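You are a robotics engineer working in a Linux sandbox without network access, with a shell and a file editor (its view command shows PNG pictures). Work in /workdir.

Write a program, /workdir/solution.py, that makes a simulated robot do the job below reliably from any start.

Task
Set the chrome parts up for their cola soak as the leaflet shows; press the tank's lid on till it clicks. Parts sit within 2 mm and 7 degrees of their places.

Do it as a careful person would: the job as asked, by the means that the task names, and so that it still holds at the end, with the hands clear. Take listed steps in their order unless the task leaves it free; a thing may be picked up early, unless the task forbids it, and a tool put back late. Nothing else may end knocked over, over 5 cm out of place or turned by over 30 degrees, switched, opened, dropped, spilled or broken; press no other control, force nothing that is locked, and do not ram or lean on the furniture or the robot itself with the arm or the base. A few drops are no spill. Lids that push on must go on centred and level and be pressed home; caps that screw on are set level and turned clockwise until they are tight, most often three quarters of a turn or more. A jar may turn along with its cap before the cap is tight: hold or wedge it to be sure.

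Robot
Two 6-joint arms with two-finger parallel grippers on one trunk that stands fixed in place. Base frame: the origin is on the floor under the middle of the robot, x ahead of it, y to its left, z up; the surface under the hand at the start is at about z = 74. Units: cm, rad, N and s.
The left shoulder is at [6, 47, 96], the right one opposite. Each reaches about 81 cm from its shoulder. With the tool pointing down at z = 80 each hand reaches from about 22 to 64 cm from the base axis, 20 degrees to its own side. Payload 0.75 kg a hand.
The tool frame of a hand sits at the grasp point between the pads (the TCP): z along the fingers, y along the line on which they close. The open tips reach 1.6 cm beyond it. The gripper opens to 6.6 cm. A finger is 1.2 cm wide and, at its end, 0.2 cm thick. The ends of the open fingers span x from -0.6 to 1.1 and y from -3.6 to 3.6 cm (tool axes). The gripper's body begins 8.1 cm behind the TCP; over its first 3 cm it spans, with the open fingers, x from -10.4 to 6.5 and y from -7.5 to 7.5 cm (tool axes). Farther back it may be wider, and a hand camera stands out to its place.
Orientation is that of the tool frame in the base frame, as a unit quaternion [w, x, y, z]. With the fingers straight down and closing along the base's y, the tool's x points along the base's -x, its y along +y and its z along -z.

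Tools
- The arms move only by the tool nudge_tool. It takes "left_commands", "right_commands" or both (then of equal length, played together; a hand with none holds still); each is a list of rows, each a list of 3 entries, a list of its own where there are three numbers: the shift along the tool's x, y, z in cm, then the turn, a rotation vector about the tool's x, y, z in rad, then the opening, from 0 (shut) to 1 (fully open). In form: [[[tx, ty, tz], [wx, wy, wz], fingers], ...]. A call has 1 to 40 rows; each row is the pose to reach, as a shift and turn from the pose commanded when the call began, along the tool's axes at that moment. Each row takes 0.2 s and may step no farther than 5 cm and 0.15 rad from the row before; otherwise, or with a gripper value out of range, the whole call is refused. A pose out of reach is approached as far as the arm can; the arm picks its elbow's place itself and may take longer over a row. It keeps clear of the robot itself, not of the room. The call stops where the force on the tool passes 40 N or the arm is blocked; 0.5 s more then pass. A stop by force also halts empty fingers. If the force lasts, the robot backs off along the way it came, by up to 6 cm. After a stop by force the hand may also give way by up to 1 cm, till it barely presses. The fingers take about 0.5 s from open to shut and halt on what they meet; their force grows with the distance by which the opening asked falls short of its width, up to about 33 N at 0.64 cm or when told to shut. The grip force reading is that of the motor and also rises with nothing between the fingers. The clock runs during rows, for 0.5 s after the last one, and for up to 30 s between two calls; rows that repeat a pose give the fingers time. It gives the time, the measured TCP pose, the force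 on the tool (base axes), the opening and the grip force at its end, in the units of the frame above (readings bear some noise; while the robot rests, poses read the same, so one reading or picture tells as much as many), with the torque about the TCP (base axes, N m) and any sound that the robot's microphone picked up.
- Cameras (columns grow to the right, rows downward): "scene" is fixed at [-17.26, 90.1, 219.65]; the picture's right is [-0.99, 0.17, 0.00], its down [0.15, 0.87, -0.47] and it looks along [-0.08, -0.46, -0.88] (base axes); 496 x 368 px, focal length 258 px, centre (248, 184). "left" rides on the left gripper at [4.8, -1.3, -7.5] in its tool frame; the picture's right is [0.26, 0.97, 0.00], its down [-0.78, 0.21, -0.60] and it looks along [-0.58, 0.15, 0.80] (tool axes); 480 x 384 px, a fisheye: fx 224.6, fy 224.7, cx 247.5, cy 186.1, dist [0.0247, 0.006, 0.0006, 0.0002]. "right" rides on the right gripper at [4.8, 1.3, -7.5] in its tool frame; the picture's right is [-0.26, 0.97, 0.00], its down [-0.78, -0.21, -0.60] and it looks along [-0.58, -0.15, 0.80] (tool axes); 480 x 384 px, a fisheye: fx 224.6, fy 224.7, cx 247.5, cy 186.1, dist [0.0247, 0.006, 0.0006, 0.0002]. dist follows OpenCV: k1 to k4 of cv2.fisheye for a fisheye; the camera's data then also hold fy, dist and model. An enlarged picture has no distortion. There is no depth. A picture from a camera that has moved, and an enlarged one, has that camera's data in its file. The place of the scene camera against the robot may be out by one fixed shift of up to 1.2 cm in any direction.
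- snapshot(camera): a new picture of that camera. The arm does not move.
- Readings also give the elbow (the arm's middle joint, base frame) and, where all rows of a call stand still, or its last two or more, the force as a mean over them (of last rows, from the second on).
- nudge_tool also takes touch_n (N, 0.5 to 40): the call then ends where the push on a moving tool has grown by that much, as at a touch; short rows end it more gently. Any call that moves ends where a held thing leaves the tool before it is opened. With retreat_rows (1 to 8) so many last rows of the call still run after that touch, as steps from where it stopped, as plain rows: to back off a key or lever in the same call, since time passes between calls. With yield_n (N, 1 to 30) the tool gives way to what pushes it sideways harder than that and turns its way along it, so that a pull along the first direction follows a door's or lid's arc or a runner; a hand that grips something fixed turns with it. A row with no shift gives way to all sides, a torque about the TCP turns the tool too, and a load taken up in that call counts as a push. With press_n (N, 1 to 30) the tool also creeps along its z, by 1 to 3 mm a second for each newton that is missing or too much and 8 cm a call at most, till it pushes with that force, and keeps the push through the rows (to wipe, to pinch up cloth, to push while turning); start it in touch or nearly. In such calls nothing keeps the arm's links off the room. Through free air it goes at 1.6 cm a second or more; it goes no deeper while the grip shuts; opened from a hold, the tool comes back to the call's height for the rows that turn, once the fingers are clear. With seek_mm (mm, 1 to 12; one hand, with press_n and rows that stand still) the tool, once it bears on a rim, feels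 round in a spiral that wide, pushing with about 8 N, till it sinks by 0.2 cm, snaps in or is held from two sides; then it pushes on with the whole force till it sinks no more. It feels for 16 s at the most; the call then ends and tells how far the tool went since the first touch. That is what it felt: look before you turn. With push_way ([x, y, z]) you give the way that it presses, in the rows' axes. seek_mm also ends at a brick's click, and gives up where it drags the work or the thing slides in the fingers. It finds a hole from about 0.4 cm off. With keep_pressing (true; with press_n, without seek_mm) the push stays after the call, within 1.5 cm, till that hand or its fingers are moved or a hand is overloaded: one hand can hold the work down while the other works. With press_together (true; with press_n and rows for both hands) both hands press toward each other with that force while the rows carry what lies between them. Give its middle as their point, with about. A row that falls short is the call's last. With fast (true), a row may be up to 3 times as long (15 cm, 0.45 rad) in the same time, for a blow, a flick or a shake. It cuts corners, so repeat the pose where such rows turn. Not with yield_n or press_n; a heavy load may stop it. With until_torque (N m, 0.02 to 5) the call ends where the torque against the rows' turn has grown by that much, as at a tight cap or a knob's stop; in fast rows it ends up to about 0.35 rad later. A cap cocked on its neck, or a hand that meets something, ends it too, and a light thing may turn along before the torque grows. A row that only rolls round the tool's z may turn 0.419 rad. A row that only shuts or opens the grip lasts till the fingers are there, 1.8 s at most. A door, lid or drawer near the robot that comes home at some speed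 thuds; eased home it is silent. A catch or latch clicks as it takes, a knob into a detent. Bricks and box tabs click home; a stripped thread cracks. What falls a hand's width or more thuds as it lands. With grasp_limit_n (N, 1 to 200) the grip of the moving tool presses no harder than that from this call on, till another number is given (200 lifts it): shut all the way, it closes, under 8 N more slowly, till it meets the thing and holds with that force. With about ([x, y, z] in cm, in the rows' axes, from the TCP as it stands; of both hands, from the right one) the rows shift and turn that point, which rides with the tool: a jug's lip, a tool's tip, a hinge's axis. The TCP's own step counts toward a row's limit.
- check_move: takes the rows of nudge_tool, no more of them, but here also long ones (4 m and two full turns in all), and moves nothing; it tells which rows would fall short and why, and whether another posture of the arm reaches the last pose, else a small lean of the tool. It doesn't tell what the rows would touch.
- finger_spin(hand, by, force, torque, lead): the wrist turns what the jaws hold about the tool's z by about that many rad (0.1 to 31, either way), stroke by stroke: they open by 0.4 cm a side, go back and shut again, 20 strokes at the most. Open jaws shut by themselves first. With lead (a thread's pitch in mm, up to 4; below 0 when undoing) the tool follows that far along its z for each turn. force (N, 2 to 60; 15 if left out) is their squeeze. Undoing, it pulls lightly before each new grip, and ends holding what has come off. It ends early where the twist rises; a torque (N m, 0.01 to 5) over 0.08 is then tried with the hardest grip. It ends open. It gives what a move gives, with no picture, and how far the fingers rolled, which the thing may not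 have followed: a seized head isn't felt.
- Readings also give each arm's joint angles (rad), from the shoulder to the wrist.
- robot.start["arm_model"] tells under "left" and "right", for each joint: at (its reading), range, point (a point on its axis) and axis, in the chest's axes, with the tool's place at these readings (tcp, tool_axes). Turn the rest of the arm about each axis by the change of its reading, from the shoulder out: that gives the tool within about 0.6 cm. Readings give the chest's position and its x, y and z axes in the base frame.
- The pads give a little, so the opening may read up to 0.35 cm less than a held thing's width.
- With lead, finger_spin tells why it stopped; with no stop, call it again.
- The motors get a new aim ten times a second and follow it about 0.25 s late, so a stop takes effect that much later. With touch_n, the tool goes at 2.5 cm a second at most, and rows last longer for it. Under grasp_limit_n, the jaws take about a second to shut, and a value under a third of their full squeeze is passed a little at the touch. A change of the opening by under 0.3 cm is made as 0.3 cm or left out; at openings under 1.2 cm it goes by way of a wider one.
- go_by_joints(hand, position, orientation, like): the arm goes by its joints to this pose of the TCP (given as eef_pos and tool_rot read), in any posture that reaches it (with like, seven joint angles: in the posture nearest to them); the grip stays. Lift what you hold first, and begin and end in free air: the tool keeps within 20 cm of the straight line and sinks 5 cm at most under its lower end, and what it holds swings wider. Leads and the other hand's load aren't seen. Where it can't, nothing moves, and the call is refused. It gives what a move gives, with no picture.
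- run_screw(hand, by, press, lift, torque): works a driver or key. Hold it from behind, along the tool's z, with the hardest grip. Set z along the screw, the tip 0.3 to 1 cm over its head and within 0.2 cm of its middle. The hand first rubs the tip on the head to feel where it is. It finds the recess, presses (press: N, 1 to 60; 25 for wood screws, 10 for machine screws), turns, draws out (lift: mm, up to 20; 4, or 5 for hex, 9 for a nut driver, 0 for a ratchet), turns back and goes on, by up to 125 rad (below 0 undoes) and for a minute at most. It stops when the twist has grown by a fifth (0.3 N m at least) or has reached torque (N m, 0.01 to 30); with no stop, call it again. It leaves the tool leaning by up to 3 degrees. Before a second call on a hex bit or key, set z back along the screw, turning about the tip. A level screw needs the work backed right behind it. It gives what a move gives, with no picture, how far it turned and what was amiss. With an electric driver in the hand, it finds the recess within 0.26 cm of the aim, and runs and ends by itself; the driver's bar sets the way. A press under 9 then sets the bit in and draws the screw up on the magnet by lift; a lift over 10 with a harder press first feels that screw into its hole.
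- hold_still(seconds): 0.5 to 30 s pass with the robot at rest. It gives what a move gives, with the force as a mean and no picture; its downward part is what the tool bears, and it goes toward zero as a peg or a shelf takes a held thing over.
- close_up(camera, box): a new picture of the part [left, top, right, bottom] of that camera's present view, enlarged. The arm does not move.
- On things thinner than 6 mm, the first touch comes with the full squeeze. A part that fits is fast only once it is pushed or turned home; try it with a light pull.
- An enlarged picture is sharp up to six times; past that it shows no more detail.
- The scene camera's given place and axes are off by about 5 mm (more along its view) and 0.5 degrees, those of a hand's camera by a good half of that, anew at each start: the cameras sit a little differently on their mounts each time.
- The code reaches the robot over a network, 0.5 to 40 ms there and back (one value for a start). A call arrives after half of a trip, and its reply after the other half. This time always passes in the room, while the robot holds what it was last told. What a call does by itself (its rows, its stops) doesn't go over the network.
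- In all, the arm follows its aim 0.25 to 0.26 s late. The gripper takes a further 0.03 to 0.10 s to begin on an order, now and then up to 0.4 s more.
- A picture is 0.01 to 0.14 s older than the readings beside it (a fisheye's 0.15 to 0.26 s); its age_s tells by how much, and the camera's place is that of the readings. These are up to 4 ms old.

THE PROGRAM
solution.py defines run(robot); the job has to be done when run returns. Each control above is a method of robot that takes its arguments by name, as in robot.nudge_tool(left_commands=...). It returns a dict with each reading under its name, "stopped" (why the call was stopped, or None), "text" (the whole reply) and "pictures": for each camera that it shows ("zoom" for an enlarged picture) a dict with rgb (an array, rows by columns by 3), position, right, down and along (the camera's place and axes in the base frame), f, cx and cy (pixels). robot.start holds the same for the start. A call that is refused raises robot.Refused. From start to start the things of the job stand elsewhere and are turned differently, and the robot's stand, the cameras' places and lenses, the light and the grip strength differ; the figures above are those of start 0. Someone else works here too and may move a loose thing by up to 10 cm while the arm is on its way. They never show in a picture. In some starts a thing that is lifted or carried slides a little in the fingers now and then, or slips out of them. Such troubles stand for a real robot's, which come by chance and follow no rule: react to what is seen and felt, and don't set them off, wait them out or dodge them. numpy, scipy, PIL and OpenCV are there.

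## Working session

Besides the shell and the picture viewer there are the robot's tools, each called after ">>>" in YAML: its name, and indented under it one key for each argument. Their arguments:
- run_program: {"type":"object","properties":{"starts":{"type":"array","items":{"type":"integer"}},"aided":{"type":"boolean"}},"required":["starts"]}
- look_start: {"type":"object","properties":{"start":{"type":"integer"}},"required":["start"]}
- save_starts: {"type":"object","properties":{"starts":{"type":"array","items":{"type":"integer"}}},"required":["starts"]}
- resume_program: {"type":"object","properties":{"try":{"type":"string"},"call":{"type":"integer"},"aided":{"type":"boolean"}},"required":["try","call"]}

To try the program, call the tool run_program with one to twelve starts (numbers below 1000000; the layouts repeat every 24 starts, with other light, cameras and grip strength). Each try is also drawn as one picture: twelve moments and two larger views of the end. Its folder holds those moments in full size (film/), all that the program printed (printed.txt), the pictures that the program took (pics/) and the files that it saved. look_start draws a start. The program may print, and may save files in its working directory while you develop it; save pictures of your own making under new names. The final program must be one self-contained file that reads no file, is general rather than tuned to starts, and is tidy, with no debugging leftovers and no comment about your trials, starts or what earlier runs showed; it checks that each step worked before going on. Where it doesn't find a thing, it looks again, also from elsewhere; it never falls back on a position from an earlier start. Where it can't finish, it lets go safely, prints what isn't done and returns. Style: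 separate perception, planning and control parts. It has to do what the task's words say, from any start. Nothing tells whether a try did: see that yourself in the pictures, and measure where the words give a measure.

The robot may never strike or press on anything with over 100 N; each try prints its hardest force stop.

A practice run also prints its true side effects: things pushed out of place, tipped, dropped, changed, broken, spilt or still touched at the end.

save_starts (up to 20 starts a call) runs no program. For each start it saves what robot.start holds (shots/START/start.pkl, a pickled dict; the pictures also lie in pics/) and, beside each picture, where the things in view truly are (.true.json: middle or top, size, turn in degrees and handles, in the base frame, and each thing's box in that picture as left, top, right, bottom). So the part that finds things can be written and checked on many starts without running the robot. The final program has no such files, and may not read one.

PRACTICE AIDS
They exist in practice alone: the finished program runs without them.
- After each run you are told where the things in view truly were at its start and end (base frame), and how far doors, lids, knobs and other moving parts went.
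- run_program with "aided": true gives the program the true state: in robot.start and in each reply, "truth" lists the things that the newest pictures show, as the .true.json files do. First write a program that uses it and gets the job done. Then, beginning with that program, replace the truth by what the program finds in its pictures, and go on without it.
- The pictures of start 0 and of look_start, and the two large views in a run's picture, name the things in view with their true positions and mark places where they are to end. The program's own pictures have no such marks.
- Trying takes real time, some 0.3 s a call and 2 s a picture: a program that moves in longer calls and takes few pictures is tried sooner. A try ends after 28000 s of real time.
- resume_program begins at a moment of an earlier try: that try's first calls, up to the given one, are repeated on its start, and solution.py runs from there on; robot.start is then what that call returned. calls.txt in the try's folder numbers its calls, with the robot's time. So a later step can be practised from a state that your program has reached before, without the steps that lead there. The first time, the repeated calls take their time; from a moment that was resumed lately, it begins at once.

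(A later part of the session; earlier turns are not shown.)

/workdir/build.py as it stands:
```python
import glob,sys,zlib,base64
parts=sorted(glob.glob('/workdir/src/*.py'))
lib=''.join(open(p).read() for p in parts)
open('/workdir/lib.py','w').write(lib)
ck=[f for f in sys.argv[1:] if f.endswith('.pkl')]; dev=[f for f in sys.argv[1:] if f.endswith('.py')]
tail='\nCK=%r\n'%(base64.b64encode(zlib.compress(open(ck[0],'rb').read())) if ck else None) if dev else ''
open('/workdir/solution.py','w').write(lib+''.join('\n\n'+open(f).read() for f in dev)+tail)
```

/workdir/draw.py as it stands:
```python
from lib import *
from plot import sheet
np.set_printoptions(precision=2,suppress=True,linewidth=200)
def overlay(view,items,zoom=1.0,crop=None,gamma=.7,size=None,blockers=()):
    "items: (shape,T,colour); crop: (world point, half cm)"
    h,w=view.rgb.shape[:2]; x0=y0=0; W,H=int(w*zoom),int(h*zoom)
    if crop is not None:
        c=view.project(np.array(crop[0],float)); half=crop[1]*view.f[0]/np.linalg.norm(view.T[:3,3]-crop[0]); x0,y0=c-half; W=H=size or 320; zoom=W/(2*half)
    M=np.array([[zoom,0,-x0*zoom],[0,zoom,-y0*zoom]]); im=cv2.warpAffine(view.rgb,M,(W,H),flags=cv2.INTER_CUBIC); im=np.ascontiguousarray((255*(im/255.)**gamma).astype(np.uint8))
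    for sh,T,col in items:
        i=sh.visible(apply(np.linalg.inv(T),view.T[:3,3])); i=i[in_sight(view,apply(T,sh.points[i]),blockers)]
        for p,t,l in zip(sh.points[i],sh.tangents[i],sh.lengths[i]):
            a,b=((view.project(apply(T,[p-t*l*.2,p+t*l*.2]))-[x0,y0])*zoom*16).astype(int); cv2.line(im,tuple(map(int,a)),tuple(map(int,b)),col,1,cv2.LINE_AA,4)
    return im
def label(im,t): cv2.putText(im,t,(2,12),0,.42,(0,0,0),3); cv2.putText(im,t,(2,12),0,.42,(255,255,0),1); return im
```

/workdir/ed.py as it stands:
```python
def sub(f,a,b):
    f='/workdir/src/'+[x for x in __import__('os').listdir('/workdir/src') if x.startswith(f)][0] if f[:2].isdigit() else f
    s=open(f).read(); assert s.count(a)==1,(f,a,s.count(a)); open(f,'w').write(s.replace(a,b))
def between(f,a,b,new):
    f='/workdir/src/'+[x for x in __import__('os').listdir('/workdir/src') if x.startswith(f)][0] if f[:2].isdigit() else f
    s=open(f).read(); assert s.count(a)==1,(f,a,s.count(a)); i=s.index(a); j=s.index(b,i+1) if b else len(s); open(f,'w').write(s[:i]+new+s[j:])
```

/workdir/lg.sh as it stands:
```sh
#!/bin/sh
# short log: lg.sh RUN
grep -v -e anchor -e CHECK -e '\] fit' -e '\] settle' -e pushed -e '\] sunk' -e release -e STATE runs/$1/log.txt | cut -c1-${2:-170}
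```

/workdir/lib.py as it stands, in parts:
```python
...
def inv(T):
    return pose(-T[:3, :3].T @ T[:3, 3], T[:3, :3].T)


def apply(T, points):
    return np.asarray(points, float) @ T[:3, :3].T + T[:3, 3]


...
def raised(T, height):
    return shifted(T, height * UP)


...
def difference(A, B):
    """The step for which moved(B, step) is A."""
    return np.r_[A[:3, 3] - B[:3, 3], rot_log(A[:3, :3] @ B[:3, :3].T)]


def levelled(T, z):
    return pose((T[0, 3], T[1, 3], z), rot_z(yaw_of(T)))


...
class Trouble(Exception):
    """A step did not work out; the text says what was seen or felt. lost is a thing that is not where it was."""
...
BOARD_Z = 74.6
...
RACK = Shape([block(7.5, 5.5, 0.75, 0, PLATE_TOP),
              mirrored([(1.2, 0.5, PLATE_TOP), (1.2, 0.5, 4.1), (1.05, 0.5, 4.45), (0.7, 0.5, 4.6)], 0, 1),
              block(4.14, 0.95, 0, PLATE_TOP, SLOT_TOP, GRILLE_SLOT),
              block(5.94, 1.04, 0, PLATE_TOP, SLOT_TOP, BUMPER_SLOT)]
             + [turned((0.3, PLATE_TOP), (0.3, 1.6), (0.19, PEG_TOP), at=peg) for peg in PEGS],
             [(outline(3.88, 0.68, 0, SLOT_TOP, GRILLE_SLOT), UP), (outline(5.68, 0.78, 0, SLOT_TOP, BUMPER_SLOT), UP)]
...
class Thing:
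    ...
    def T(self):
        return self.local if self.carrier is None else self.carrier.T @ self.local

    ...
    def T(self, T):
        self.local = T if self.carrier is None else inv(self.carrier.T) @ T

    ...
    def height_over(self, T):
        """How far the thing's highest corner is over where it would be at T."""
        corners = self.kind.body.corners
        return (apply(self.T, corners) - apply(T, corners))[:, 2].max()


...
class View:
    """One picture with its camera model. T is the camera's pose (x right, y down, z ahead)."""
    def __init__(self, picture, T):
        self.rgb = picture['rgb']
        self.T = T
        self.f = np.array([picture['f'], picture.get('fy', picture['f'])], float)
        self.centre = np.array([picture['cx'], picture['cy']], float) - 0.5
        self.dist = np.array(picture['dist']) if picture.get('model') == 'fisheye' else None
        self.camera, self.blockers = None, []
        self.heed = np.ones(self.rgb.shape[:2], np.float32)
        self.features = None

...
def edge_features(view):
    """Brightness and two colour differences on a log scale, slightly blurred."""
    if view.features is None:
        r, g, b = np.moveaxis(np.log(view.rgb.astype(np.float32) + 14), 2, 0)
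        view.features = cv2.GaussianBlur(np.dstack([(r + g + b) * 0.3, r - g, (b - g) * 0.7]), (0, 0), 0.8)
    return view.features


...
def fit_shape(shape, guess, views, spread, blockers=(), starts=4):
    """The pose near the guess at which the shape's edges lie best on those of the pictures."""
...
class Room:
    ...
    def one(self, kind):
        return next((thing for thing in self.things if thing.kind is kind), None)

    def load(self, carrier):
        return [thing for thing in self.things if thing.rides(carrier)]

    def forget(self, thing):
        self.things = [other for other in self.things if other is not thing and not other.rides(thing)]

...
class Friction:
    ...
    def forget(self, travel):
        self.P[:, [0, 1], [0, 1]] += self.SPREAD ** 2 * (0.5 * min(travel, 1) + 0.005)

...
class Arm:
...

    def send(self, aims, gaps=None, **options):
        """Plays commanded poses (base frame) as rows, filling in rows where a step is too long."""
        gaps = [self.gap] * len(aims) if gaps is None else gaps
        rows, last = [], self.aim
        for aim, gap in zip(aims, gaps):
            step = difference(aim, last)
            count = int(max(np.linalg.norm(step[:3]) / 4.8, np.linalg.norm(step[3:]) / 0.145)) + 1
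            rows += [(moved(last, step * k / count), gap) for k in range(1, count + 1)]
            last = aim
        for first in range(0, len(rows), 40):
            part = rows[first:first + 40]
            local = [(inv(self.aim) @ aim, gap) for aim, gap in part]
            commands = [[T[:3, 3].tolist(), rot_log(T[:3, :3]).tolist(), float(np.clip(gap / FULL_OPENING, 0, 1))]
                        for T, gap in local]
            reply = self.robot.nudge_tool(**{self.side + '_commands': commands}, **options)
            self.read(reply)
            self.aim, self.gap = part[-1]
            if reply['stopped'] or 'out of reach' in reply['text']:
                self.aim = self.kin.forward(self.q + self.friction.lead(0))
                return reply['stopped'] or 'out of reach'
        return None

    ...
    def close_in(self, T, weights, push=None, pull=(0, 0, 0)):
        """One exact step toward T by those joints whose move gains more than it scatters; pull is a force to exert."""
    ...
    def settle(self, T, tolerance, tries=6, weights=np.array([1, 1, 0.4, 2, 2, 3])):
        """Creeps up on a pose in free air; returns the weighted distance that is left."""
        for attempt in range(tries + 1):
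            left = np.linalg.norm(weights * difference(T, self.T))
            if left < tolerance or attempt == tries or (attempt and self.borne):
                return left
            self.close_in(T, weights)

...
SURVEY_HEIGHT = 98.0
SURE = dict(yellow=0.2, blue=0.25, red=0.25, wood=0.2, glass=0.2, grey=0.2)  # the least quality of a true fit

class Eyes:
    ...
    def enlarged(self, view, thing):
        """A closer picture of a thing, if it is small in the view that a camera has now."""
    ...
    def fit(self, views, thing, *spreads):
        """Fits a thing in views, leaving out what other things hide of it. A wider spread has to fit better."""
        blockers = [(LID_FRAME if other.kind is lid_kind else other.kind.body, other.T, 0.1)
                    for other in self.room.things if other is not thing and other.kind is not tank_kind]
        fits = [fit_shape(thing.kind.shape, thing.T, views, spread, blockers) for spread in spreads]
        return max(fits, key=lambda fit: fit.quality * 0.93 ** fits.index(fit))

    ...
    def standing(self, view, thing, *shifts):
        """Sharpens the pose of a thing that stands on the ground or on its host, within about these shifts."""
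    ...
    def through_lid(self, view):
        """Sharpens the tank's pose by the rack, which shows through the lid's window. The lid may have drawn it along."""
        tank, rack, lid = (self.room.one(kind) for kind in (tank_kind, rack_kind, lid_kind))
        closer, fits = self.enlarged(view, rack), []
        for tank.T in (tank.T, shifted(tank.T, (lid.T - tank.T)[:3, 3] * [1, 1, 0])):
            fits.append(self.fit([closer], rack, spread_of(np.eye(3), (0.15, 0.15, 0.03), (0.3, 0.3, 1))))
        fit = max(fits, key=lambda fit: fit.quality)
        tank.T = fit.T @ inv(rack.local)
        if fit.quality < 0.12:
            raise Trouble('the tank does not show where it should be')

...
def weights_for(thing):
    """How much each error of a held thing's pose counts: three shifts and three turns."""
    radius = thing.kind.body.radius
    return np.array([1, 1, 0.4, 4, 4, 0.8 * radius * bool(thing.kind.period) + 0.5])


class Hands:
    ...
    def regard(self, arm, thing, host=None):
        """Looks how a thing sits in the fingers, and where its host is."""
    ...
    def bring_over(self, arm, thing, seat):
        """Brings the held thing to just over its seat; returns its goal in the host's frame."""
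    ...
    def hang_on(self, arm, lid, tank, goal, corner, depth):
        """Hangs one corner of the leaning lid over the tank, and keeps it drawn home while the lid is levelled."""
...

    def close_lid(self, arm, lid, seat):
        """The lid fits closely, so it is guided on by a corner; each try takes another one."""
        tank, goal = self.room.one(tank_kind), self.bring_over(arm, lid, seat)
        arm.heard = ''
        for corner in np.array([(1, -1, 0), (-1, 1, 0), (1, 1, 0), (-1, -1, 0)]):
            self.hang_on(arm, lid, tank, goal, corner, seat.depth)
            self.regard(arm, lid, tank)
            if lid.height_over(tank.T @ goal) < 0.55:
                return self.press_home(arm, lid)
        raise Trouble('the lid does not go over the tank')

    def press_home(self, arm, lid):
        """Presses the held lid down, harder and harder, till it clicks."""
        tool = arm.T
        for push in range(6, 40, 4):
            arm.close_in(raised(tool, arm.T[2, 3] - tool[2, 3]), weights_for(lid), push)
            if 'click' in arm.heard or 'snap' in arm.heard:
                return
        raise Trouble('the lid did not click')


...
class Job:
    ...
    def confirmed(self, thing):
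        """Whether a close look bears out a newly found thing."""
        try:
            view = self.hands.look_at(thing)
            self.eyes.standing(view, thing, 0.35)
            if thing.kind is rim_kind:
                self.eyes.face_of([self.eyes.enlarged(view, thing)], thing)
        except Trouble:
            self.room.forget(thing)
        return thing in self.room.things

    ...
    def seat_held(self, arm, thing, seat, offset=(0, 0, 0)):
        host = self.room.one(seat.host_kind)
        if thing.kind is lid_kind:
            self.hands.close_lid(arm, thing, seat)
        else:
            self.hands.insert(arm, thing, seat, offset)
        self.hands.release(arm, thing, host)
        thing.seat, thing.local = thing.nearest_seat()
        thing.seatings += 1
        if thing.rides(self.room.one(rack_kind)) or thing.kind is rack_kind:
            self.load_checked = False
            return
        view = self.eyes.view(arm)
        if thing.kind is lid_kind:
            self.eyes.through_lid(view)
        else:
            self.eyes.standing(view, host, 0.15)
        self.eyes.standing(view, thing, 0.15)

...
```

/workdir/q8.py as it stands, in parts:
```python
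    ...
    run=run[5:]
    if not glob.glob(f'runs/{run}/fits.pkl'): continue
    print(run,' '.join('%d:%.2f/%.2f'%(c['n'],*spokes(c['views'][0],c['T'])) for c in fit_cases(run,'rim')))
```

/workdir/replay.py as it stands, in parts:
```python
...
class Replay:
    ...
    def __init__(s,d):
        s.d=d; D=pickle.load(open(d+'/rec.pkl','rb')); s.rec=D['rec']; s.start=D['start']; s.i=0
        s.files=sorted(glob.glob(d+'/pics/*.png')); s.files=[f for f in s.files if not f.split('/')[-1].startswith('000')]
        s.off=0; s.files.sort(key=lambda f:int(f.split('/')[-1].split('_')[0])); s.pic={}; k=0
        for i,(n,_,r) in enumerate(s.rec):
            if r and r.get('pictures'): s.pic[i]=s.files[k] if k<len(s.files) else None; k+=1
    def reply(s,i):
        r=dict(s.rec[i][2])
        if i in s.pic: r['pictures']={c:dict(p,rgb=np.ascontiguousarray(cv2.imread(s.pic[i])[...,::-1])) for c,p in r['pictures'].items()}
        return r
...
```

View /workdir/v/a.png

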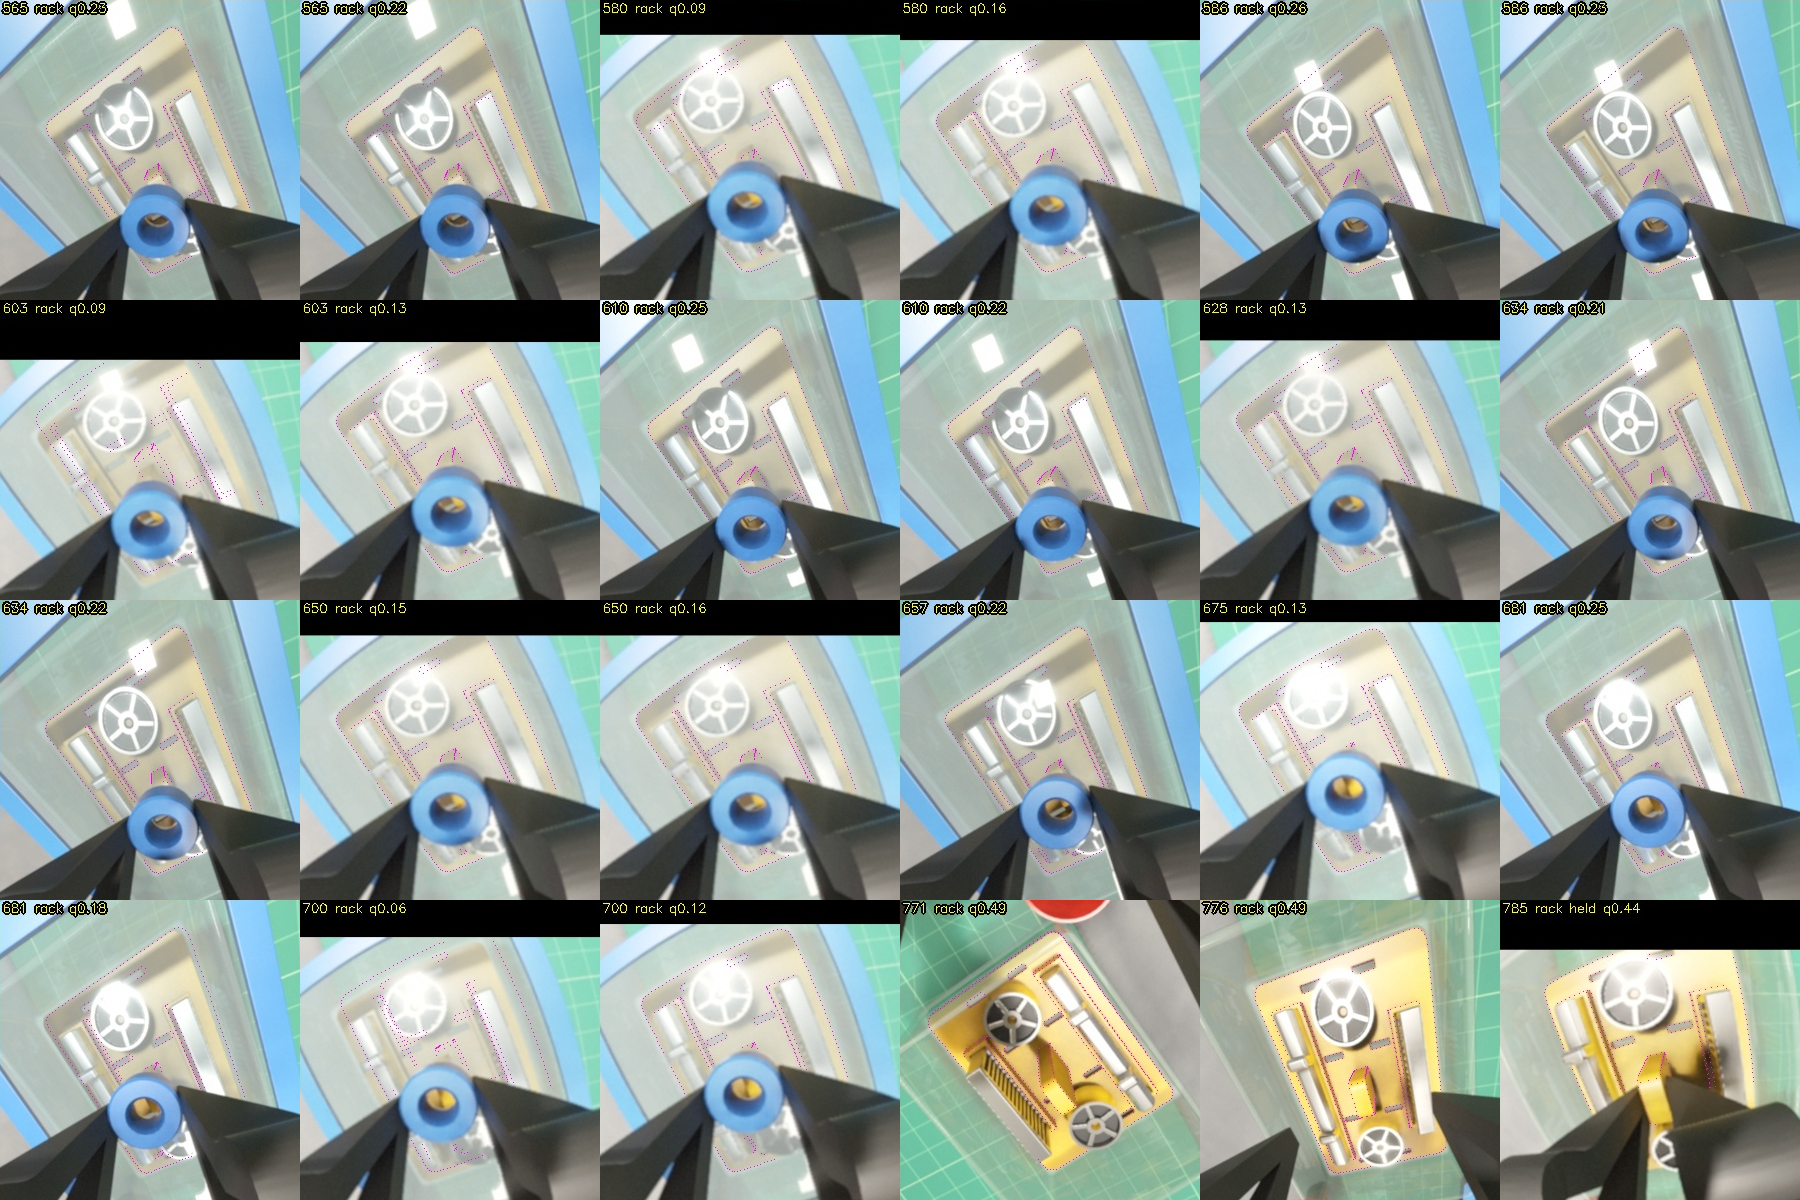

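```bash
cd /workdir; cat > e3.py <<'E'
from ed import *
between('80',"    def close_lid(","    def press_home(",'''    def close_lid(self, arm, lid, seat):
        """The lid fits closely, so it is guided on by a corner: the far one first, then the near one by turns."""
        tank, goal = self.room.one(tank_kind), self.bring_over(arm, lid, seat)
        far = -np.sign(apply(inv(tank.T), arm.kin.shoulder)) * [1, 1, 0]
        arm.heard = ''
        for corner in (far, -far) * 3:
            self.hang_on(arm, lid, tank, goal, corner, seat.depth)
            self.regard(arm, lid)
            if arm.heard_click() or lid.height_over(tank.T @ goal) < 0.55:
                self.press_home(arm, lid)
                tank.T = levelled(lid.T @ inv(goal), BOARD_Z)
                return
            arm.settle(raised(arm.T, 1), 0.2, 2)
            self.regard(arm, lid, tank)
        raise Trouble('the lid does not go over the tank')

''')
between('80',"    def press_home(",None,'''    def press_home(self, arm, lid):
        """Presses the held lid down, harder and harder, till it clicks."""
        tool, push = arm.T, 6
        while not arm.heard_click():
            if push > 40:
                raise Trouble('the lid did not click')
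            arm.close_in(raised(tool, arm.T[2, 3] - tool[2, 3]), weights_for(lid), push)
            push += 4
''')
sub('70',"    def send(self, aims","""    def heard_click(self):
        return 'click' in self.heard or 'snap' in self.heard

    def send(self, aims""")
sub('75',"        closer, fits = self.enlarged(view, rack), []\n","        closer, fits = self.enlarged(view, rack), []\n        closer.features = WINDOW_HAZE * edge_features(closer)\n")
sub('75',"SURE = dict","WINDOW_HAZE = 2.0  # by how much the lid's window weakens the edges behind it\nSURE = dict")
sub('75',"if fit.quality < 0.12:","if fit.quality < SURE['yellow']:")
sub('90',"""        if thing.kind is lid_kind:
            self.eyes.through_lid(view)
        else:
            self.eyes.standing(view, host, 0.15)
        self.eyes.standing(view, thing, 0.15)
""","""        for seen in [thing] if thing.kind is lid_kind else [host, thing]:
            self.eyes.standing(view, seen, 0.15)
""")
E
python3 e3.py; python3 build.py; cat > q14.py <<'E'
from replay import *
import sys
# through-lid refits with a gain
for run in sys.argv[1:]:
    d='runs/'+run; F=pickle.load(open(d+'/fits.pkl','rb')); R=Replay(d); N=vars(lib)
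    off=next(i for i,x in enumerate(R.rec) if x[0])
    if off:
        fs=sorted(glob.glob(d+'/pics/*.png'),key=lambda f:int(f.split('/')[-1].split('_')[0])); fs=[f for f in fs if not f.split('/')[-1].startswith('000')]
        R.pic=dict(zip(sorted(R.pic),fs[-len(R.pic):]))
    k=0
    for f in F:
        if f['name']!='rack' or f['q']>0.3 or f['n']>1100: continue
        p=list(R.reply(f['n']-1)['pictures'].values())[0]; o=''
        for g in (1,2,3):
            v=View(p,f['cam']); v.features=g*edge_features(v); B=[(N[s],T,m) for s,T,m in f['blockers']]
            a=fit_shape(RACK,f['guess'],[v],f['spread'],B); o+=' g%d %.2f %s'%(g,a.quality,np.round(10*difference(a.T,f['T'])[:2],1))
        print(f['n'],'%.2f'%f['q'],o); k+=1
        if k>22: break
E
python3 q14.py 031_start14
```

```text
557 0.24  g1 0.24 [-0.  0.] g2 0.44 [-0. -0.] g3 0.54 [-0.1 -0. ]
557 0.24  g1 0.24 [-0.  0.] g2 0.44 [-0. -0.] g3 0.53 [-0.1 -0. ]
565 0.23  g1 0.24 [-0. -0.] g2 0.46 [-0. -0.] g3 0.57 [-0. -0.]
565 0.22  g1 0.23 [-0.  0.] g2 0.44 [-0. -0.] g3 0.56 [-0. -0.]
580 0.09  g1 0.09 [-0.  0.] g2 0.21 [-0.   0.1] g3 0.30 [-0.1  0.1]
580 0.16  g1 0.16 [-0. -0.] g2 0.35 [-0. -0.] g3 0.47 [-0. -0.]
586 0.26  g1 0.26 [0. 0.] g2 0.48 [ 0. -0.] g3 0.59 [ 0. -0.]
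586 0.23  g1 0.23 [0. 0.] g2 0.43 [-0. -0.] g3 0.54 [-0. -0.]
603 0.09  g1 0.09 [-0.  0.] g2 0.16 [ 0.  -0.1] g3 0.20 [ 0.  -0.2]
603 0.13  g1 0.14 [-0. -0.] g2 0.33 [-0. -0.] g3 0.46 [-0.  0.]
610 0.25  g1 0.28 [0. 0.] g2 0.50 [-0.  0.] g3 0.61 [-0.  0.]
610 0.22  g1 0.25 [0. 0.] g2 0.46 [-0.  0.] g3 0.56 [-0.  0.]
628 0.13  g1 0.14 [-0.  0.] g2 0.33 [-0.  0.] g3 0.45 [-0.1  0. ]
628 0.13  g1 0.14 [0. 0.] g2 0.34 [-0. -0.] g3 0.46 [-0.1 -0. ]
634 0.21  g1 0.22 [-0.  0.] g2 0.44 [-0. -0.] g3 0.55 [-0. -0.]
634 0.22  g1 0.23 [-0.  0.] g2 0.46 [-0.  0.] g3 0.58 [-0.  0.]
650 0.15  g1 0.16 [0. 0.] g2 0.37 [-0.  0.] g3 0.49 [-0.1  0. ]
650 0.16  g1 0.16 [-0. -0.] g2 0.38 [-0. -0.] g3 0.51 [-0.1 -0. ]
657 0.22  g1 0.24 [-0.  0.] g2 0.46 [-0.  0.] g3 0.57 [-0.  0.]
657 0.22  g1 0.24 [-0.  0.] g2 0.47 [-0.  0.] g3 0.59 [-0.  0.]
675 0.13  g1 0.14 [0. 0.] g2 0.34 [-0.  0.] g3 0.46 [-0.1  0.1]
675 0.13  g1 0.14 [0. 0.] g2 0.34 [-0.  0.] g3 0.47 [-0.1  0. ]
681 0.25  g1 0.28 [-0.  0.] g2 0.51 [-0. -0.] g3 0.62 [-0. -0.]
```

```bash
cd /workdir; python3 - <<'E'
from ed import *
sub('90',"""                except Trouble:
                    self.room.forget(thing)
            if arm.gap""","""                except Exception:
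                    self.room.forget(thing)
            if arm.gap""")
E
python3 build.py dev.py t_a.py; python3 -m pyflakes lib.py 2>/dev/null | head; python3 -c "import lib"
```

```text
(no output)
```

>>> run_program:
  starts: [17,18,19,20,21,23]

```text
start 17: the program ran to its end; ended at 785 s after 662 calls; force stops 0; side effects: none; picture: runs/032_start17/film.png
truly, at the start (base frame, cm): yellow soak rack middle [35.8, 18.5, 76.8], turned -96.0 degrees; large chrome rim middle [53.2, 31.3, 75.5], turned 106.0 degrees; large chrome rim middle [49.5, 19.6, 75.5], turned -27.0 degrees; large chrome grille middle [61.6, 17.9, 76.1], turned -80.0 degrees; long chrome bumper middle [38.3, 3.0, 75.9], turned 81.0 degrees; small red funnel middle [28.5, -5.9, 76.5], turned 61.0 degrees; blue tank lid middle [59.8, -27.5, 76.0], turned -90.0 degrees; wooden funnel stand middle [45.3, -25.5, 75.6], turned -90.0 degrees; glass soak tank middle [57.8, -4.0, 77.7], turned -90.0 degrees; green project board middle [64.8, -4.0, 74.3], turned -90.0 degrees; shipping label middle [45.5, -48.0, 81.5], turned -90.0 degrees; label feeder middle [48.1, -48.0, 77.7], turned -90.0 degrees
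truly, at the end (base frame, cm): yellow soak rack middle [44.7, 4.4, 77.4], turned -101.0 degrees; large chrome rim middle [45.6, 9.0, 76.4], turned 153.0 degrees; large chrome rim middle [43.8, -0.2, 76.4], turned 23.0 degrees; large chrome grille middle [48.3, 3.8, 77.0], turned -101.0 degrees; long chrome bumper middle [41.2, 5.1, 76.8], turned -101.0 degrees; small red funnel middle [44.8, 4.5, 83.5], turned 76.0 degrees; blue tank lid middle [44.8, 4.5, 81.4], turned -101.0 degrees; shipping label middle [45.5, -48.0, 81.5], turned -90.0 degrees; wooden funnel stand middle [45.3, -25.5, 75.6], turned -90.0 degrees; label feeder middle [48.1, -48.0, 77.7], turned -90.0 degrees; teal club t-shirt middle [50.5, 49.1, 78.1], its own corners (two of the hem, then the upper outer ends) [[36.9, 53.5, 74.2], [50.5, 50.9, 74.1], [41.9, 41.4, 74.3], [43.5, 57.0, 74.1]], the middle of its top edge [64.4, 48.2, 74.9], 13% lying open; brown carton left wall middle [28.0, -64.0, 74.8], turned to 2.0 degrees (shut 90.0, open 0.0); brown carton left bottom flap middle [19.5, -64.0, 74.8], turned to 0.0 degrees (shut 90.0, open 0.0); brown carton left top flap middle [36.5, -64.0, 74.8], turned to 0.0 degrees (shut 90.0, open 0.0); brown carton middle [28.0, -67.5, 74.2], turned -90.0 degrees; brown carton front bottom flap middle [19.1, -67.5, 74.2], turned to 0.0 degrees (shut 90.0, open 0.0)
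truly, parts that move: brown carton left wall turns from 90 (shut) to 0 (open) degrees: 2 at the start, 2 to 2 on the way, 2 at the end; brown carton left bottom flap turns from 90 (shut) to 0 (open) degrees: 0 at the start, 0 to 0 on the way, 0 at the end; brown carton left top flap turns from 90 (shut) to 0 (open) degrees: 0 at the start, 0 to 0 on the way, 0 at the end; brown carton front bottom flap turns from 90 (shut) to 0 (open) degrees: 0 at the start, 0 to 0 on the way, 0 at the end; brown carton front top flap turns from 90 (shut) to 0 (open) degrees: 0 at the start, 0 to 0 on the way, 0 at the end

start 18: the program ran to its end; ended at 1032 s after 815 calls; force stops 0; side effects: none; picture: runs/032_start18/film.png
truly, at the start (base frame, cm): yellow soak rack middle [60.4, 25.3, 76.9], turned -155.0 degrees; large chrome rim middle [38.3, 34.3, 75.5], turned -29.0 degrees; large chrome rim middle [45.9, -3.4, 75.5], turned -12.0 degrees; large chrome grille middle [31.9, -8.2, 75.5], turned -130.0 degrees; long chrome bumper middle [37.9, 20.8, 75.9], turned 108.0 degrees; small red funnel middle [30.2, 6.9, 76.5], turned -150.0 degrees; blue tank lid middle [59.9, -16.2, 76.0], turned -93.0 degrees; wooden funnel stand middle [45.3, -15.5, 75.6], turned -90.0 degrees; shipping label middle [45.5, -38.0, 81.5], turned -90.0 degrees; glass soak tank middle [57.8, 6.0, 77.7], turned -90.0 degrees; label feeder middle [48.1, -38.0, 77.7], turned -90.0 degrees; green project board middle [64.8, 6.0, 74.3], turned -90.0 degrees
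truly, at the end (base frame, cm): yellow soak rack middle [44.6, 0.8, 77.4], turned -98.0 degrees; large chrome rim middle [45.3, 5.4, 76.4], turned 85.0 degrees; large chrome rim middle [44.0, -3.9, 76.4], turned 27.0 degrees; large chrome grille middle [48.2, 0.2, 77.0], turned 82.0 degrees; long chrome bumper middle [41.1, 1.4, 76.8], turned -98.0 degrees; small red funnel middle [44.6, 0.8, 83.5], turned 55.0 degrees; blue tank lid middle [44.6, 0.8, 81.4], turned -98.0 degrees; shipping label middle [45.5, -38.0, 81.5], turned -90.0 degrees; brown carton left wall middle [28.0, -54.0, 74.8], turned to 2.0 degrees (shut 90.0, open 0.0); label feeder middle [48.1, -38.0, 77.7], turned -90.0 degrees; brown carton left bottom flap middle [19.5, -54.0, 74.8], turned to 0.0 degrees (shut 90.0, open 0.0); brown carton left top flap middle [36.5, -54.0, 74.8], turned to 0.0 degrees (shut 90.0, open 0.0); brown carton middle [28.0, -57.5, 74.2], turned -90.0 degrees; brown carton front bottom flap middle [19.1, -57.5, 74.2], turned to 0.0 degrees (shut 90.0, open 0.0); brown carton front top flap middle [36.9, -57.5, 74.2], turned to 0.0 degrees (shut 90.0, open 0.0); blue rim set box middle [48.0, -52.5, 75.5], turned -90.0 degrees
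truly, parts that move: brown carton left wall turns from 90 (shut) to 0 (open) degrees: 2 at the start, 2 to 2 on the way, 2 at the end; brown carton left bottom flap turns from 90 (shut) to 0 (open) degrees: 0 at the start, 0 to 0 on the way, 0 at the end; brown carton left top flap turns from 90 (shut) to 0 (open) degrees: 0 at the start, 0 to 0 on the way, 0 at the end; brown carton front bottom flap turns from 90 (shut) to 0 (open) degrees: 0 at the start, 0 to 0 on the way, 0 at the end; brown carton front top flap turns from 90 (shut) to 0 (open) degrees: 0 at the start, 0 to 0 on the way, 0 at the end; brown carton back top flap turns from 90 (shut) to 0 (open) degrees: 0 at the start, 0 to 0 on the way, 0 at the end; brown carton back wall turns from 90 (shut) to 0 (open) degrees: 178 at the start, 178 to 178 on the way, 178 at the end
Trouble: the left arm was stopped on its way: stopped in row 13 (left hand): the held thing left the tool; the commanded pose is now the measured one
Trouble: the lid does not show where it should be

start 19: the program ran to its end; ended at 649 s after 529 calls; force stops 0; side effects: none; picture: runs/032_start19/film.png
truly, at the start (base frame, cm): yellow soak rack middle [62.9, 30.2, 76.9], turned -90.0 degrees; large chrome rim middle [48.4, 41.7, 75.5], turned -161.0 degrees; large chrome rim middle [45.9, 12.0, 75.5], turned 113.0 degrees; large chrome grille middle [34.0, -0.7, 75.5], turned 84.0 degrees; long chrome bumper middle [36.9, 29.3, 75.9], turned -9.0 degrees; small red funnel middle [33.0, 16.3, 76.5], turned -131.0 degrees; blue tank lid middle [59.7, -15.9, 76.0], turned 105.0 degrees; wooden funnel stand middle [45.3, -15.5, 75.6], turned -90.0 degrees; glass soak tank middle [57.8,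 6.0, 77.7], turned -90.0 degrees; shipping label middle [45.5, -38.0, 81.5], turned -90.0 degrees
truly, at the end (base frame, cm): yellow soak rack middle [44.4, 8.5, 77.4], turned -89.0 degrees; large chrome rim middle [44.4, 13.2, 76.4], turned 125.0 degrees; large chrome rim middle [44.5, 3.8, 76.4], turned 86.0 degrees; large chrome grille middle [48.1, 8.5, 77.0], turned 91.0 degrees; long chrome bumper middle [40.9, 8.4, 76.8], turned -89.0 degrees; small red funnel middle [44.4, 8.6, 83.5], turned -1.0 degrees; blue tank lid middle [44.4, 8.5, 81.4], turned 91.0 degrees; shipping label middle [45.5, -38.0, 81.5], turned -90.0 degrees; brown carton left wall middle [28.0, -54.0, 74.8], turned to 2.0 degrees (shut 90.0, open 0.0); label feeder middle [48.1, -38.0, 77.7], turned -90.0 degrees; brown carton left bottom flap middle [19.5, -54.0, 74.8], turned to 0.0 degrees (shut 90.0, open 0.0); brown carton left top flap middle [36.5, -54.0, 74.8], turned to 0.0 degrees (shut 90.0, open 0.0); brown carton middle [28.0, -57.5, 74.2], turned -90.0 degrees; brown carton front bottom flap middle [19.1, -57.5, 74.2], turned to 0.0 degrees (shut 90.0, open 0.0); brown carton front top flap middle [36.9, -57.5, 74.2], turned to 0.0 degrees (shut 90.0, open 0.0); blue rim set box middle [48.0, -52.5, 75.5], turned -90.0 degrees
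truly, parts that move: brown carton left wall turns from 90 (shut) to 0 (open) degrees: 2 at the start, 2 to 2 on the way, 2 at the end; brown carton left bottom flap turns from 90 (shut) to 0 (open) degrees: 0 at the start, 0 to 0 on the way, 0 at the end; brown carton left top flap turns from 90 (shut) to 0 (open) degrees: 0 at the start, 0 to 0 on the way, 0 at the end; brown carton front bottom flap turns from 90 (shut) to 0 (open) degrees: 0 at the start, 0 to 0 on the way, 0 at the end; brown carton front top flap turns from 90 (shut) to 0 (open) degrees: 0 at the start, 0 to 0 on the way, 0 at the end

start 20: the program ran to its end; ended at 945 s after 757 calls; force stops 0; side effects: none; picture: runs/032_start20/film.png
truly, at the start (base frame, cm): yellow soak rack middle [58.5, 19.8, 76.9], turned 3.0 degrees; large chrome rim middle [53.5, 31.7, 75.5], turned 112.0 degrees; large chrome rim middle [44.1, -1.7, 75.5], turned 173.0 degrees; large chrome grille middle [44.9, 10.4, 76.1], turned 151.0 degrees; long chrome bumper middle [36.9, 18.3, 75.3], turned 88.0 degrees; small red funnel middle [32.2, -12.2, 76.5], turned 163.0 degrees; blue tank lid middle [59.8, -27.5, 76.0], turned -90.0 degrees; wooden funnel stand middle [45.3, -25.5, 75.6], turned -90.0 degrees
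truly, at the end (base frame, cm): yellow soak rack middle [45.9, 1.8, 77.4], turned -107.0 degrees; large chrome rim middle [47.3, 6.2, 76.4], turned -115.0 degrees; large chrome rim middle [44.6, -2.7, 76.4], turned 139.0 degrees; large chrome grille middle [49.3, 0.7, 77.0], turned -107.0 degrees; long chrome bumper middle [42.5, 2.8, 76.8], turned -107.0 degrees; small red funnel middle [45.9, 1.9, 83.5], turned -48.0 degrees; blue tank lid middle [45.8, 1.8, 81.4], turned -107.0 degrees; shipping label middle [45.5, -48.0, 81.5], turned -90.0 degrees; wooden funnel stand middle [45.3, -25.5, 75.6], turned -90.0 degrees; label feeder middle [48.1, -48.0, 77.7], turned -90.0 degrees; teal club t-shirt middle [50.5, 49.1, 78.1], its own corners (two of the hem, then the upper outer ends) [[36.9, 53.5, 74.2], [50.5, 50.9, 74.1], [41.9, 41.4, 74.3], [43.5, 57.0, 74.1]], the middle of its top edge [64.4, 48.2, 74.9], 13% lying open; brown carton left wall middle [28.0, -64.0, 74.8], turned to 2.0 degrees (shut 90.0, open 0.0); brown carton left bottom flap middle [19.5, -64.0, 74.8], turned to 0.0 degrees (shut 90.0, open 0.0); brown carton left top flap middle [36.5, -64.0, 74.8], turned to 0.0 degrees (shut 90.0, open 0.0); brown carton middle [28.0, -67.5, 74.2], turned -90.0 degrees; brown carton front bottom flap middle [19.1, -67.5, 74.2], turned to 0.0 degrees (shut 90.0, open 0.0)
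truly, parts that move: brown carton left wall turns from 90 (shut) to 0 (open) degrees: 2 at the start, 2 to 2 on the way, 2 at the end; brown carton left bottom flap turns from 90 (shut) to 0 (open) degrees: 0 at the start, 0 to 0 on the way, 0 at the end; brown carton left top flap turns from 90 (shut) to 0 (open) degrees: 0 at the start, 0 to 0 on the way, 0 at the end; brown carton front bottom flap turns from 90 (shut) to 0 (open) degrees: 0 at the start, 0 to 0 on the way, 0 at the end; brown carton front top flap turns from 90 (shut) to 0 (open) degrees: 0 at the start, 0 to 0 on the way, 0 at the end

start 21: the program ran to its end; ended at 808 s after 698 calls; force stops 0; side effects: none; picture: runs/032_start21/film.png
truly, at the start (base frame, cm): yellow soak rack middle [38.0, -0.6, 76.9], turned 110.0 degrees; large chrome rim middle [49.2, 29.1, 75.5], turned 100.0 degrees; large chrome rim middle [46.6, 20.0, 75.5], turned -130.0 degrees; large chrome grille middle [38.4, 14.1, 76.1], turned 145.0 degrees; long chrome bumper middle [40.9, -20.4, 75.9], turned 177.0 degrees; small red funnel middle [34.8, -13.8, 76.5], turned 89.0 degrees; blue tank lid middle [59.8, -27.5, 76.0], turned -90.0 degrees; wooden funnel stand middle [45.3, -25.5, 75.6], turned -90.0 degrees; glass soak tank middle [57.8, -4.0, 77.7], turned -90.0 degrees; shipping label middle [45.5, -48.0, 81.5], turned -90.0 degrees
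truly, at the end (base frame, cm): yellow soak rack middle [45.2, 5.1, 77.4], turned -106.0 degrees; large chrome rim middle [46.5, 9.6, 76.4], turned -3.0 degrees; large chrome rim middle [43.9, 0.6, 76.4], turned -44.0 degrees; large chrome grille middle [48.6, 4.1, 77.0], turned -106.0 degrees; long chrome bumper middle [41.8, 6.0, 76.8], turned 74.0 degrees; small red funnel middle [45.0, 5.0, 83.5], turned -13.0 degrees; blue tank lid middle [45.1, 5.0, 81.4], turned -106.0 degrees; shipping label middle [45.5, -48.0, 81.5], turned -90.0 degrees; wooden funnel stand middle [45.3, -25.5, 75.6], turned -90.0 degrees; label feeder middle [48.1, -48.0, 77.7], turned -90.0 degrees; teal club t-shirt middle [50.5, 49.1, 78.1], its own corners (two of the hem, then the upper outer ends) [[36.9, 53.5, 74.2], [50.5, 50.9, 74.1], [41.9, 41.4, 74.3], [43.5, 57.0, 74.1]], the middle of its top edge [64.4, 48.2, 74.9], 13% lying open; brown carton left wall middle [28.0, -64.0, 74.8], turned to 2.0 degrees (shut 90.0, open 0.0); brown carton left bottom flap middle [19.5, -64.0, 74.8], turned to 0.0 degrees (shut 90.0, open 0.0); brown carton left top flap middle [36.5, -64.0, 74.8], turned to 0.0 degrees (shut 90.0, open 0.0); brown carton middle [28.0, -67.5, 74.2], turned -90.0 degrees; brown carton front bottom flap middle [19.1, -67.5, 74.2], turned to 0.0 degrees (shut 90.0, open 0.0)
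truly, parts that move: brown carton left wall turns from 90 (shut) to 0 (open) degrees: 2 at the start, 2 to 2 on the way, 2 at the end; brown carton left bottom flap turns from 90 (shut) to 0 (open) degrees: 0 at the start, 0 to 0 on the way, 0 at the end; brown carton left top flap turns from 90 (shut) to 0 (open) degrees: 0 at the start, 0 to 0 on the way, 0 at the end; brown carton front bottom flap turns from 90 (shut) to 0 (open) degrees: 0 at the start, 0 to 0 on the way, 0 at the end; brown carton front top flap turns from 90 (shut) to 0 (open) degrees: 0 at the start, 0 to 0 on the way, 0 at the end

start 23: the program ran to its end; ended at 809 s after 594 calls; force stops 0; side effects: none; picture: runs/032_start23/film.png
truly, at the start (base frame, cm): yellow soak rack middle [36.2, 9.2, 76.8], turned -69.0 degrees; large chrome rim middle [42.4, 28.5, 75.2], turned 87.0 degrees; large chrome rim middle [45.3, -3.8, 75.5], turned -152.0 degrees; large chrome grille middle [38.8, -11.7, 76.1], turned 23.0 degrees; long chrome bumper middle [39.6, -21.5, 75.9], turned 180.0 degrees; small red funnel middle [36.2, -29.0, 76.5], turned -132.0 degrees; blue tank lid middle [59.8, -32.5, 76.0], turned -90.0 degrees; wooden funnel stand middle [45.3, -30.5, 75.6], turned -90.0 degrees; shipping label middle [45.5, -53.0, 81.5], turned -90.0 degrees; glass soak tank middle [57.8, -9.0, 77.7], turned -90.0 degrees; label feeder middle [48.1, -53.0, 77.7], turned -90.0 degrees; green project board middle [64.8, -9.0, 74.3], turned -90.0 degrees
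truly, at the end (base frame, cm): yellow soak rack middle [44.6, -8.6, 77.4], turned -92.0 degrees; large chrome rim middle [44.4, -13.3, 76.4], turned 0.0 degrees; large chrome rim middle [44.7, -3.9, 76.4], turned -97.0 degrees; large chrome grille middle [48.2, -8.6, 77.3], turned -91.0 degrees; long chrome bumper middle [41.0, -8.4, 76.8], turned 88.0 degrees; small red funnel middle [36.2, -29.0, 76.5], turned -132.0 degrees; blue tank lid middle [59.8, -32.5, 76.0], turned -90.0 degrees; shipping label middle [45.5, -53.0, 81.5], turned -90.0 degrees; wooden funnel stand middle [45.3, -30.5, 75.6], turned -90.0 degrees; teal club t-shirt middle [50.5, 44.1, 78.1], its own corners (two of the hem, then the upper outer ends) [[36.9, 48.5, 74.2], [50.5, 45.9, 74.1], [41.9, 36.4, 74.3], [43.5, 52.0, 74.1]], the middle of its top edge [64.4, 43.2, 74.9], 13% lying open; label feeder middle [48.1, -53.0, 77.7], turned -90.0 degrees; glass soak tank middle [44.7, -8.4, 77.7], turned -91.0 degrees; brown carton left wall middle [28.0, -69.0, 74.8], turned to 2.0 degrees (shut 90.0, open 0.0); brown carton left bottom flap middle [19.5, -69.0, 74.8], turned to 0.0 degrees (shut 90.0, open 0.0); brown carton left top flap middle [36.5, -69.0, 74.8], turned to 0.0 degrees (shut 90.0, open 0.0)
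truly, parts that move: brown carton left wall turns from 90 (shut) to 0 (open) degrees: 2 at the start, 2 to 2 on the way, 2 at the end; brown carton left bottom flap turns from 90 (shut) to 0 (open) degrees: 0 at the start, 0 to 0 on the way, 0 at the end; brown carton left top flap turns from 90 (shut) to 0 (open) degrees: 0 at the start, 0 to 0 on the way, 0 at the end; brown carton front top flap turns from 90 (shut) to 0 (open) degrees: 0 at the start, 0 to 0 on the way, 0 at the end
Trouble: the rim does not show where it should be
Not done: the grille into the short slot
Not done: the lid onto the tank
Not done: the funnel into the lid's neck
```

```bash
cd /workdir; ./lg.sh 032_start23 150 | uniq -c | awk 'NR>12' | head -70
```

```text
      1 [206] check_load
      1 [218] pick right rim 0.5 tilt 13
      1 [231] insert right rim rim 
      1 [266] height rim 0.04 (-0.4 -0.4 0.3 mm; -0.3 0.2 -1.3 deg)
      1 [271] check_load
      1 [284] height rim 0.01 (-0.2 -0.0 -0.1 mm; 0.1 -0.4 0.0 deg)
      1 [284] move left rim 1.5 tilt 7
      1 [284] pick left rim 1.5 tilt 7
      1 [290] TROUBLE Trouble('the rim does not show where it should be')
      1 [290] take_stock
      1 [337] check_load
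      1 [355] STOCK ack(44.7 -8.6 77.4 -92/0) lid(59.9 -32.7 76.0 90/0) nel(36.4 -29.2 76.6 -0/3) ank(44.7 -8.6 77.6 -91/0) and(45.4 -30.7 75.6 -0/0) rim(44.8
      1 [355] check_load
      1 [366] height rim 0.05 (-0.5 -0.6 0.3 mm; 0.1 -0.6 0.0 deg)
      1 [366] move left rim 1.4 tilt 13
      1 [366] pick left rim 1.4 tilt 13
      1 [396] pick right rim 0.5 tilt 13
      1 [411] insert right rim rim 
      1 [441] height rim 0.03 (0.5 0.2 0.2 mm; 0.2 0.2 0.5 deg)
      1 [446] check_load
      1 [457] height rim 0.01 (-0.4 -0.1 -0.0 mm; 0.3 -0.3 0.0 deg)
      1 [457] height rim 0.03 (0.1 0.1 0.2 mm; 0.1 -0.3 0.0 deg)
      1 [457] pick right grille 0.2 tilt 6
      1 [468] insert right grille grille 
      1 [500] height grille 0.04 (-0.1 0.2 0.3 mm; 0.1 0.5 0.1 deg)
      1 [505] check_load
      1 [516] height rim 0.02 (-0.3 0.0 0.2 mm; 0.1 -0.1 -0.0 deg)
      1 [516] height grille 0.26 (1.8 0.4 0.2 mm; 3.7 0.0 -0.1 deg)
      1 [516] height rim 0.01 (0.1 0.2 -0.1 mm; -0.4 0.1 -0.0 deg)
      1 [516] pick right bumper 0.3 tilt 5
      1 [532] insert right bumper bumper 
      1 [566] height bumper 0.08 (0.5 0.4 0.1 mm; -0.7 -0.6 0.2 deg)
      1 [571] check_load
      1 [582] height rim 0.03 (-0.4 -0.0 0.2 mm; 0.1 -0.3 -0.0 deg)
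      1 [582] height grille 0.60 (0.1 2.1 2.8 mm; 4.9 0.2 0.7 deg)
      1 [582] height bumper -0.04 (0.4 0.3 -0.4 mm; 0.0 0.0 -0.0 deg)
      1 [582] height rim 0.02 (-0.1 0.2 0.0 mm; -0.5 -0.3 -0.0 deg)
      1 [593] height rim 0.04 (-0.3 -0.1 0.2 mm; 0.3 -0.5 0.0 deg)
      1 [593] height grille 0.65 (0.0 2.2 3.0 mm; 5.2 0.3 0.9 deg)
      1 [593] height bumper -0.03 (0.5 0.1 -0.5 mm; 0.2 0.1 0.1 deg)
      1 [593] height rim 0.03 (0.1 0.2 0.1 mm; -0.0 -0.5 0.0 deg)
      1 [593] make_room 
      1 [593] bring_tank
      1 [593] make_room 
      1 [593] bring_tank
      1 [593] make_room 
      1 [593] bring_tank
      1 [593] make_room 
      1 [593] bring_tank
      1 [593] make_room 
      1 [593] bring_tank
      1 [593] make_room 
      1 [593] bring_tank
      1 [593] make_room 
      1 [593] bring_tank
      1 [593] make_room 
      1 [593] bring_tank
      1 [593] make_room 
      1 [593] bring_tank
      1 [593] make_room 
      1 [593] bring_tank
      1 [593] make_room 
      1 [593] bring_tank
      1 [593] make_room 
      1 [593] bring_tank
      1 [593] make_room 
      1 [593] bring_tank
      1 [593] make_room 
      1 [593] bring_tank
      1 [593] make_room 
```

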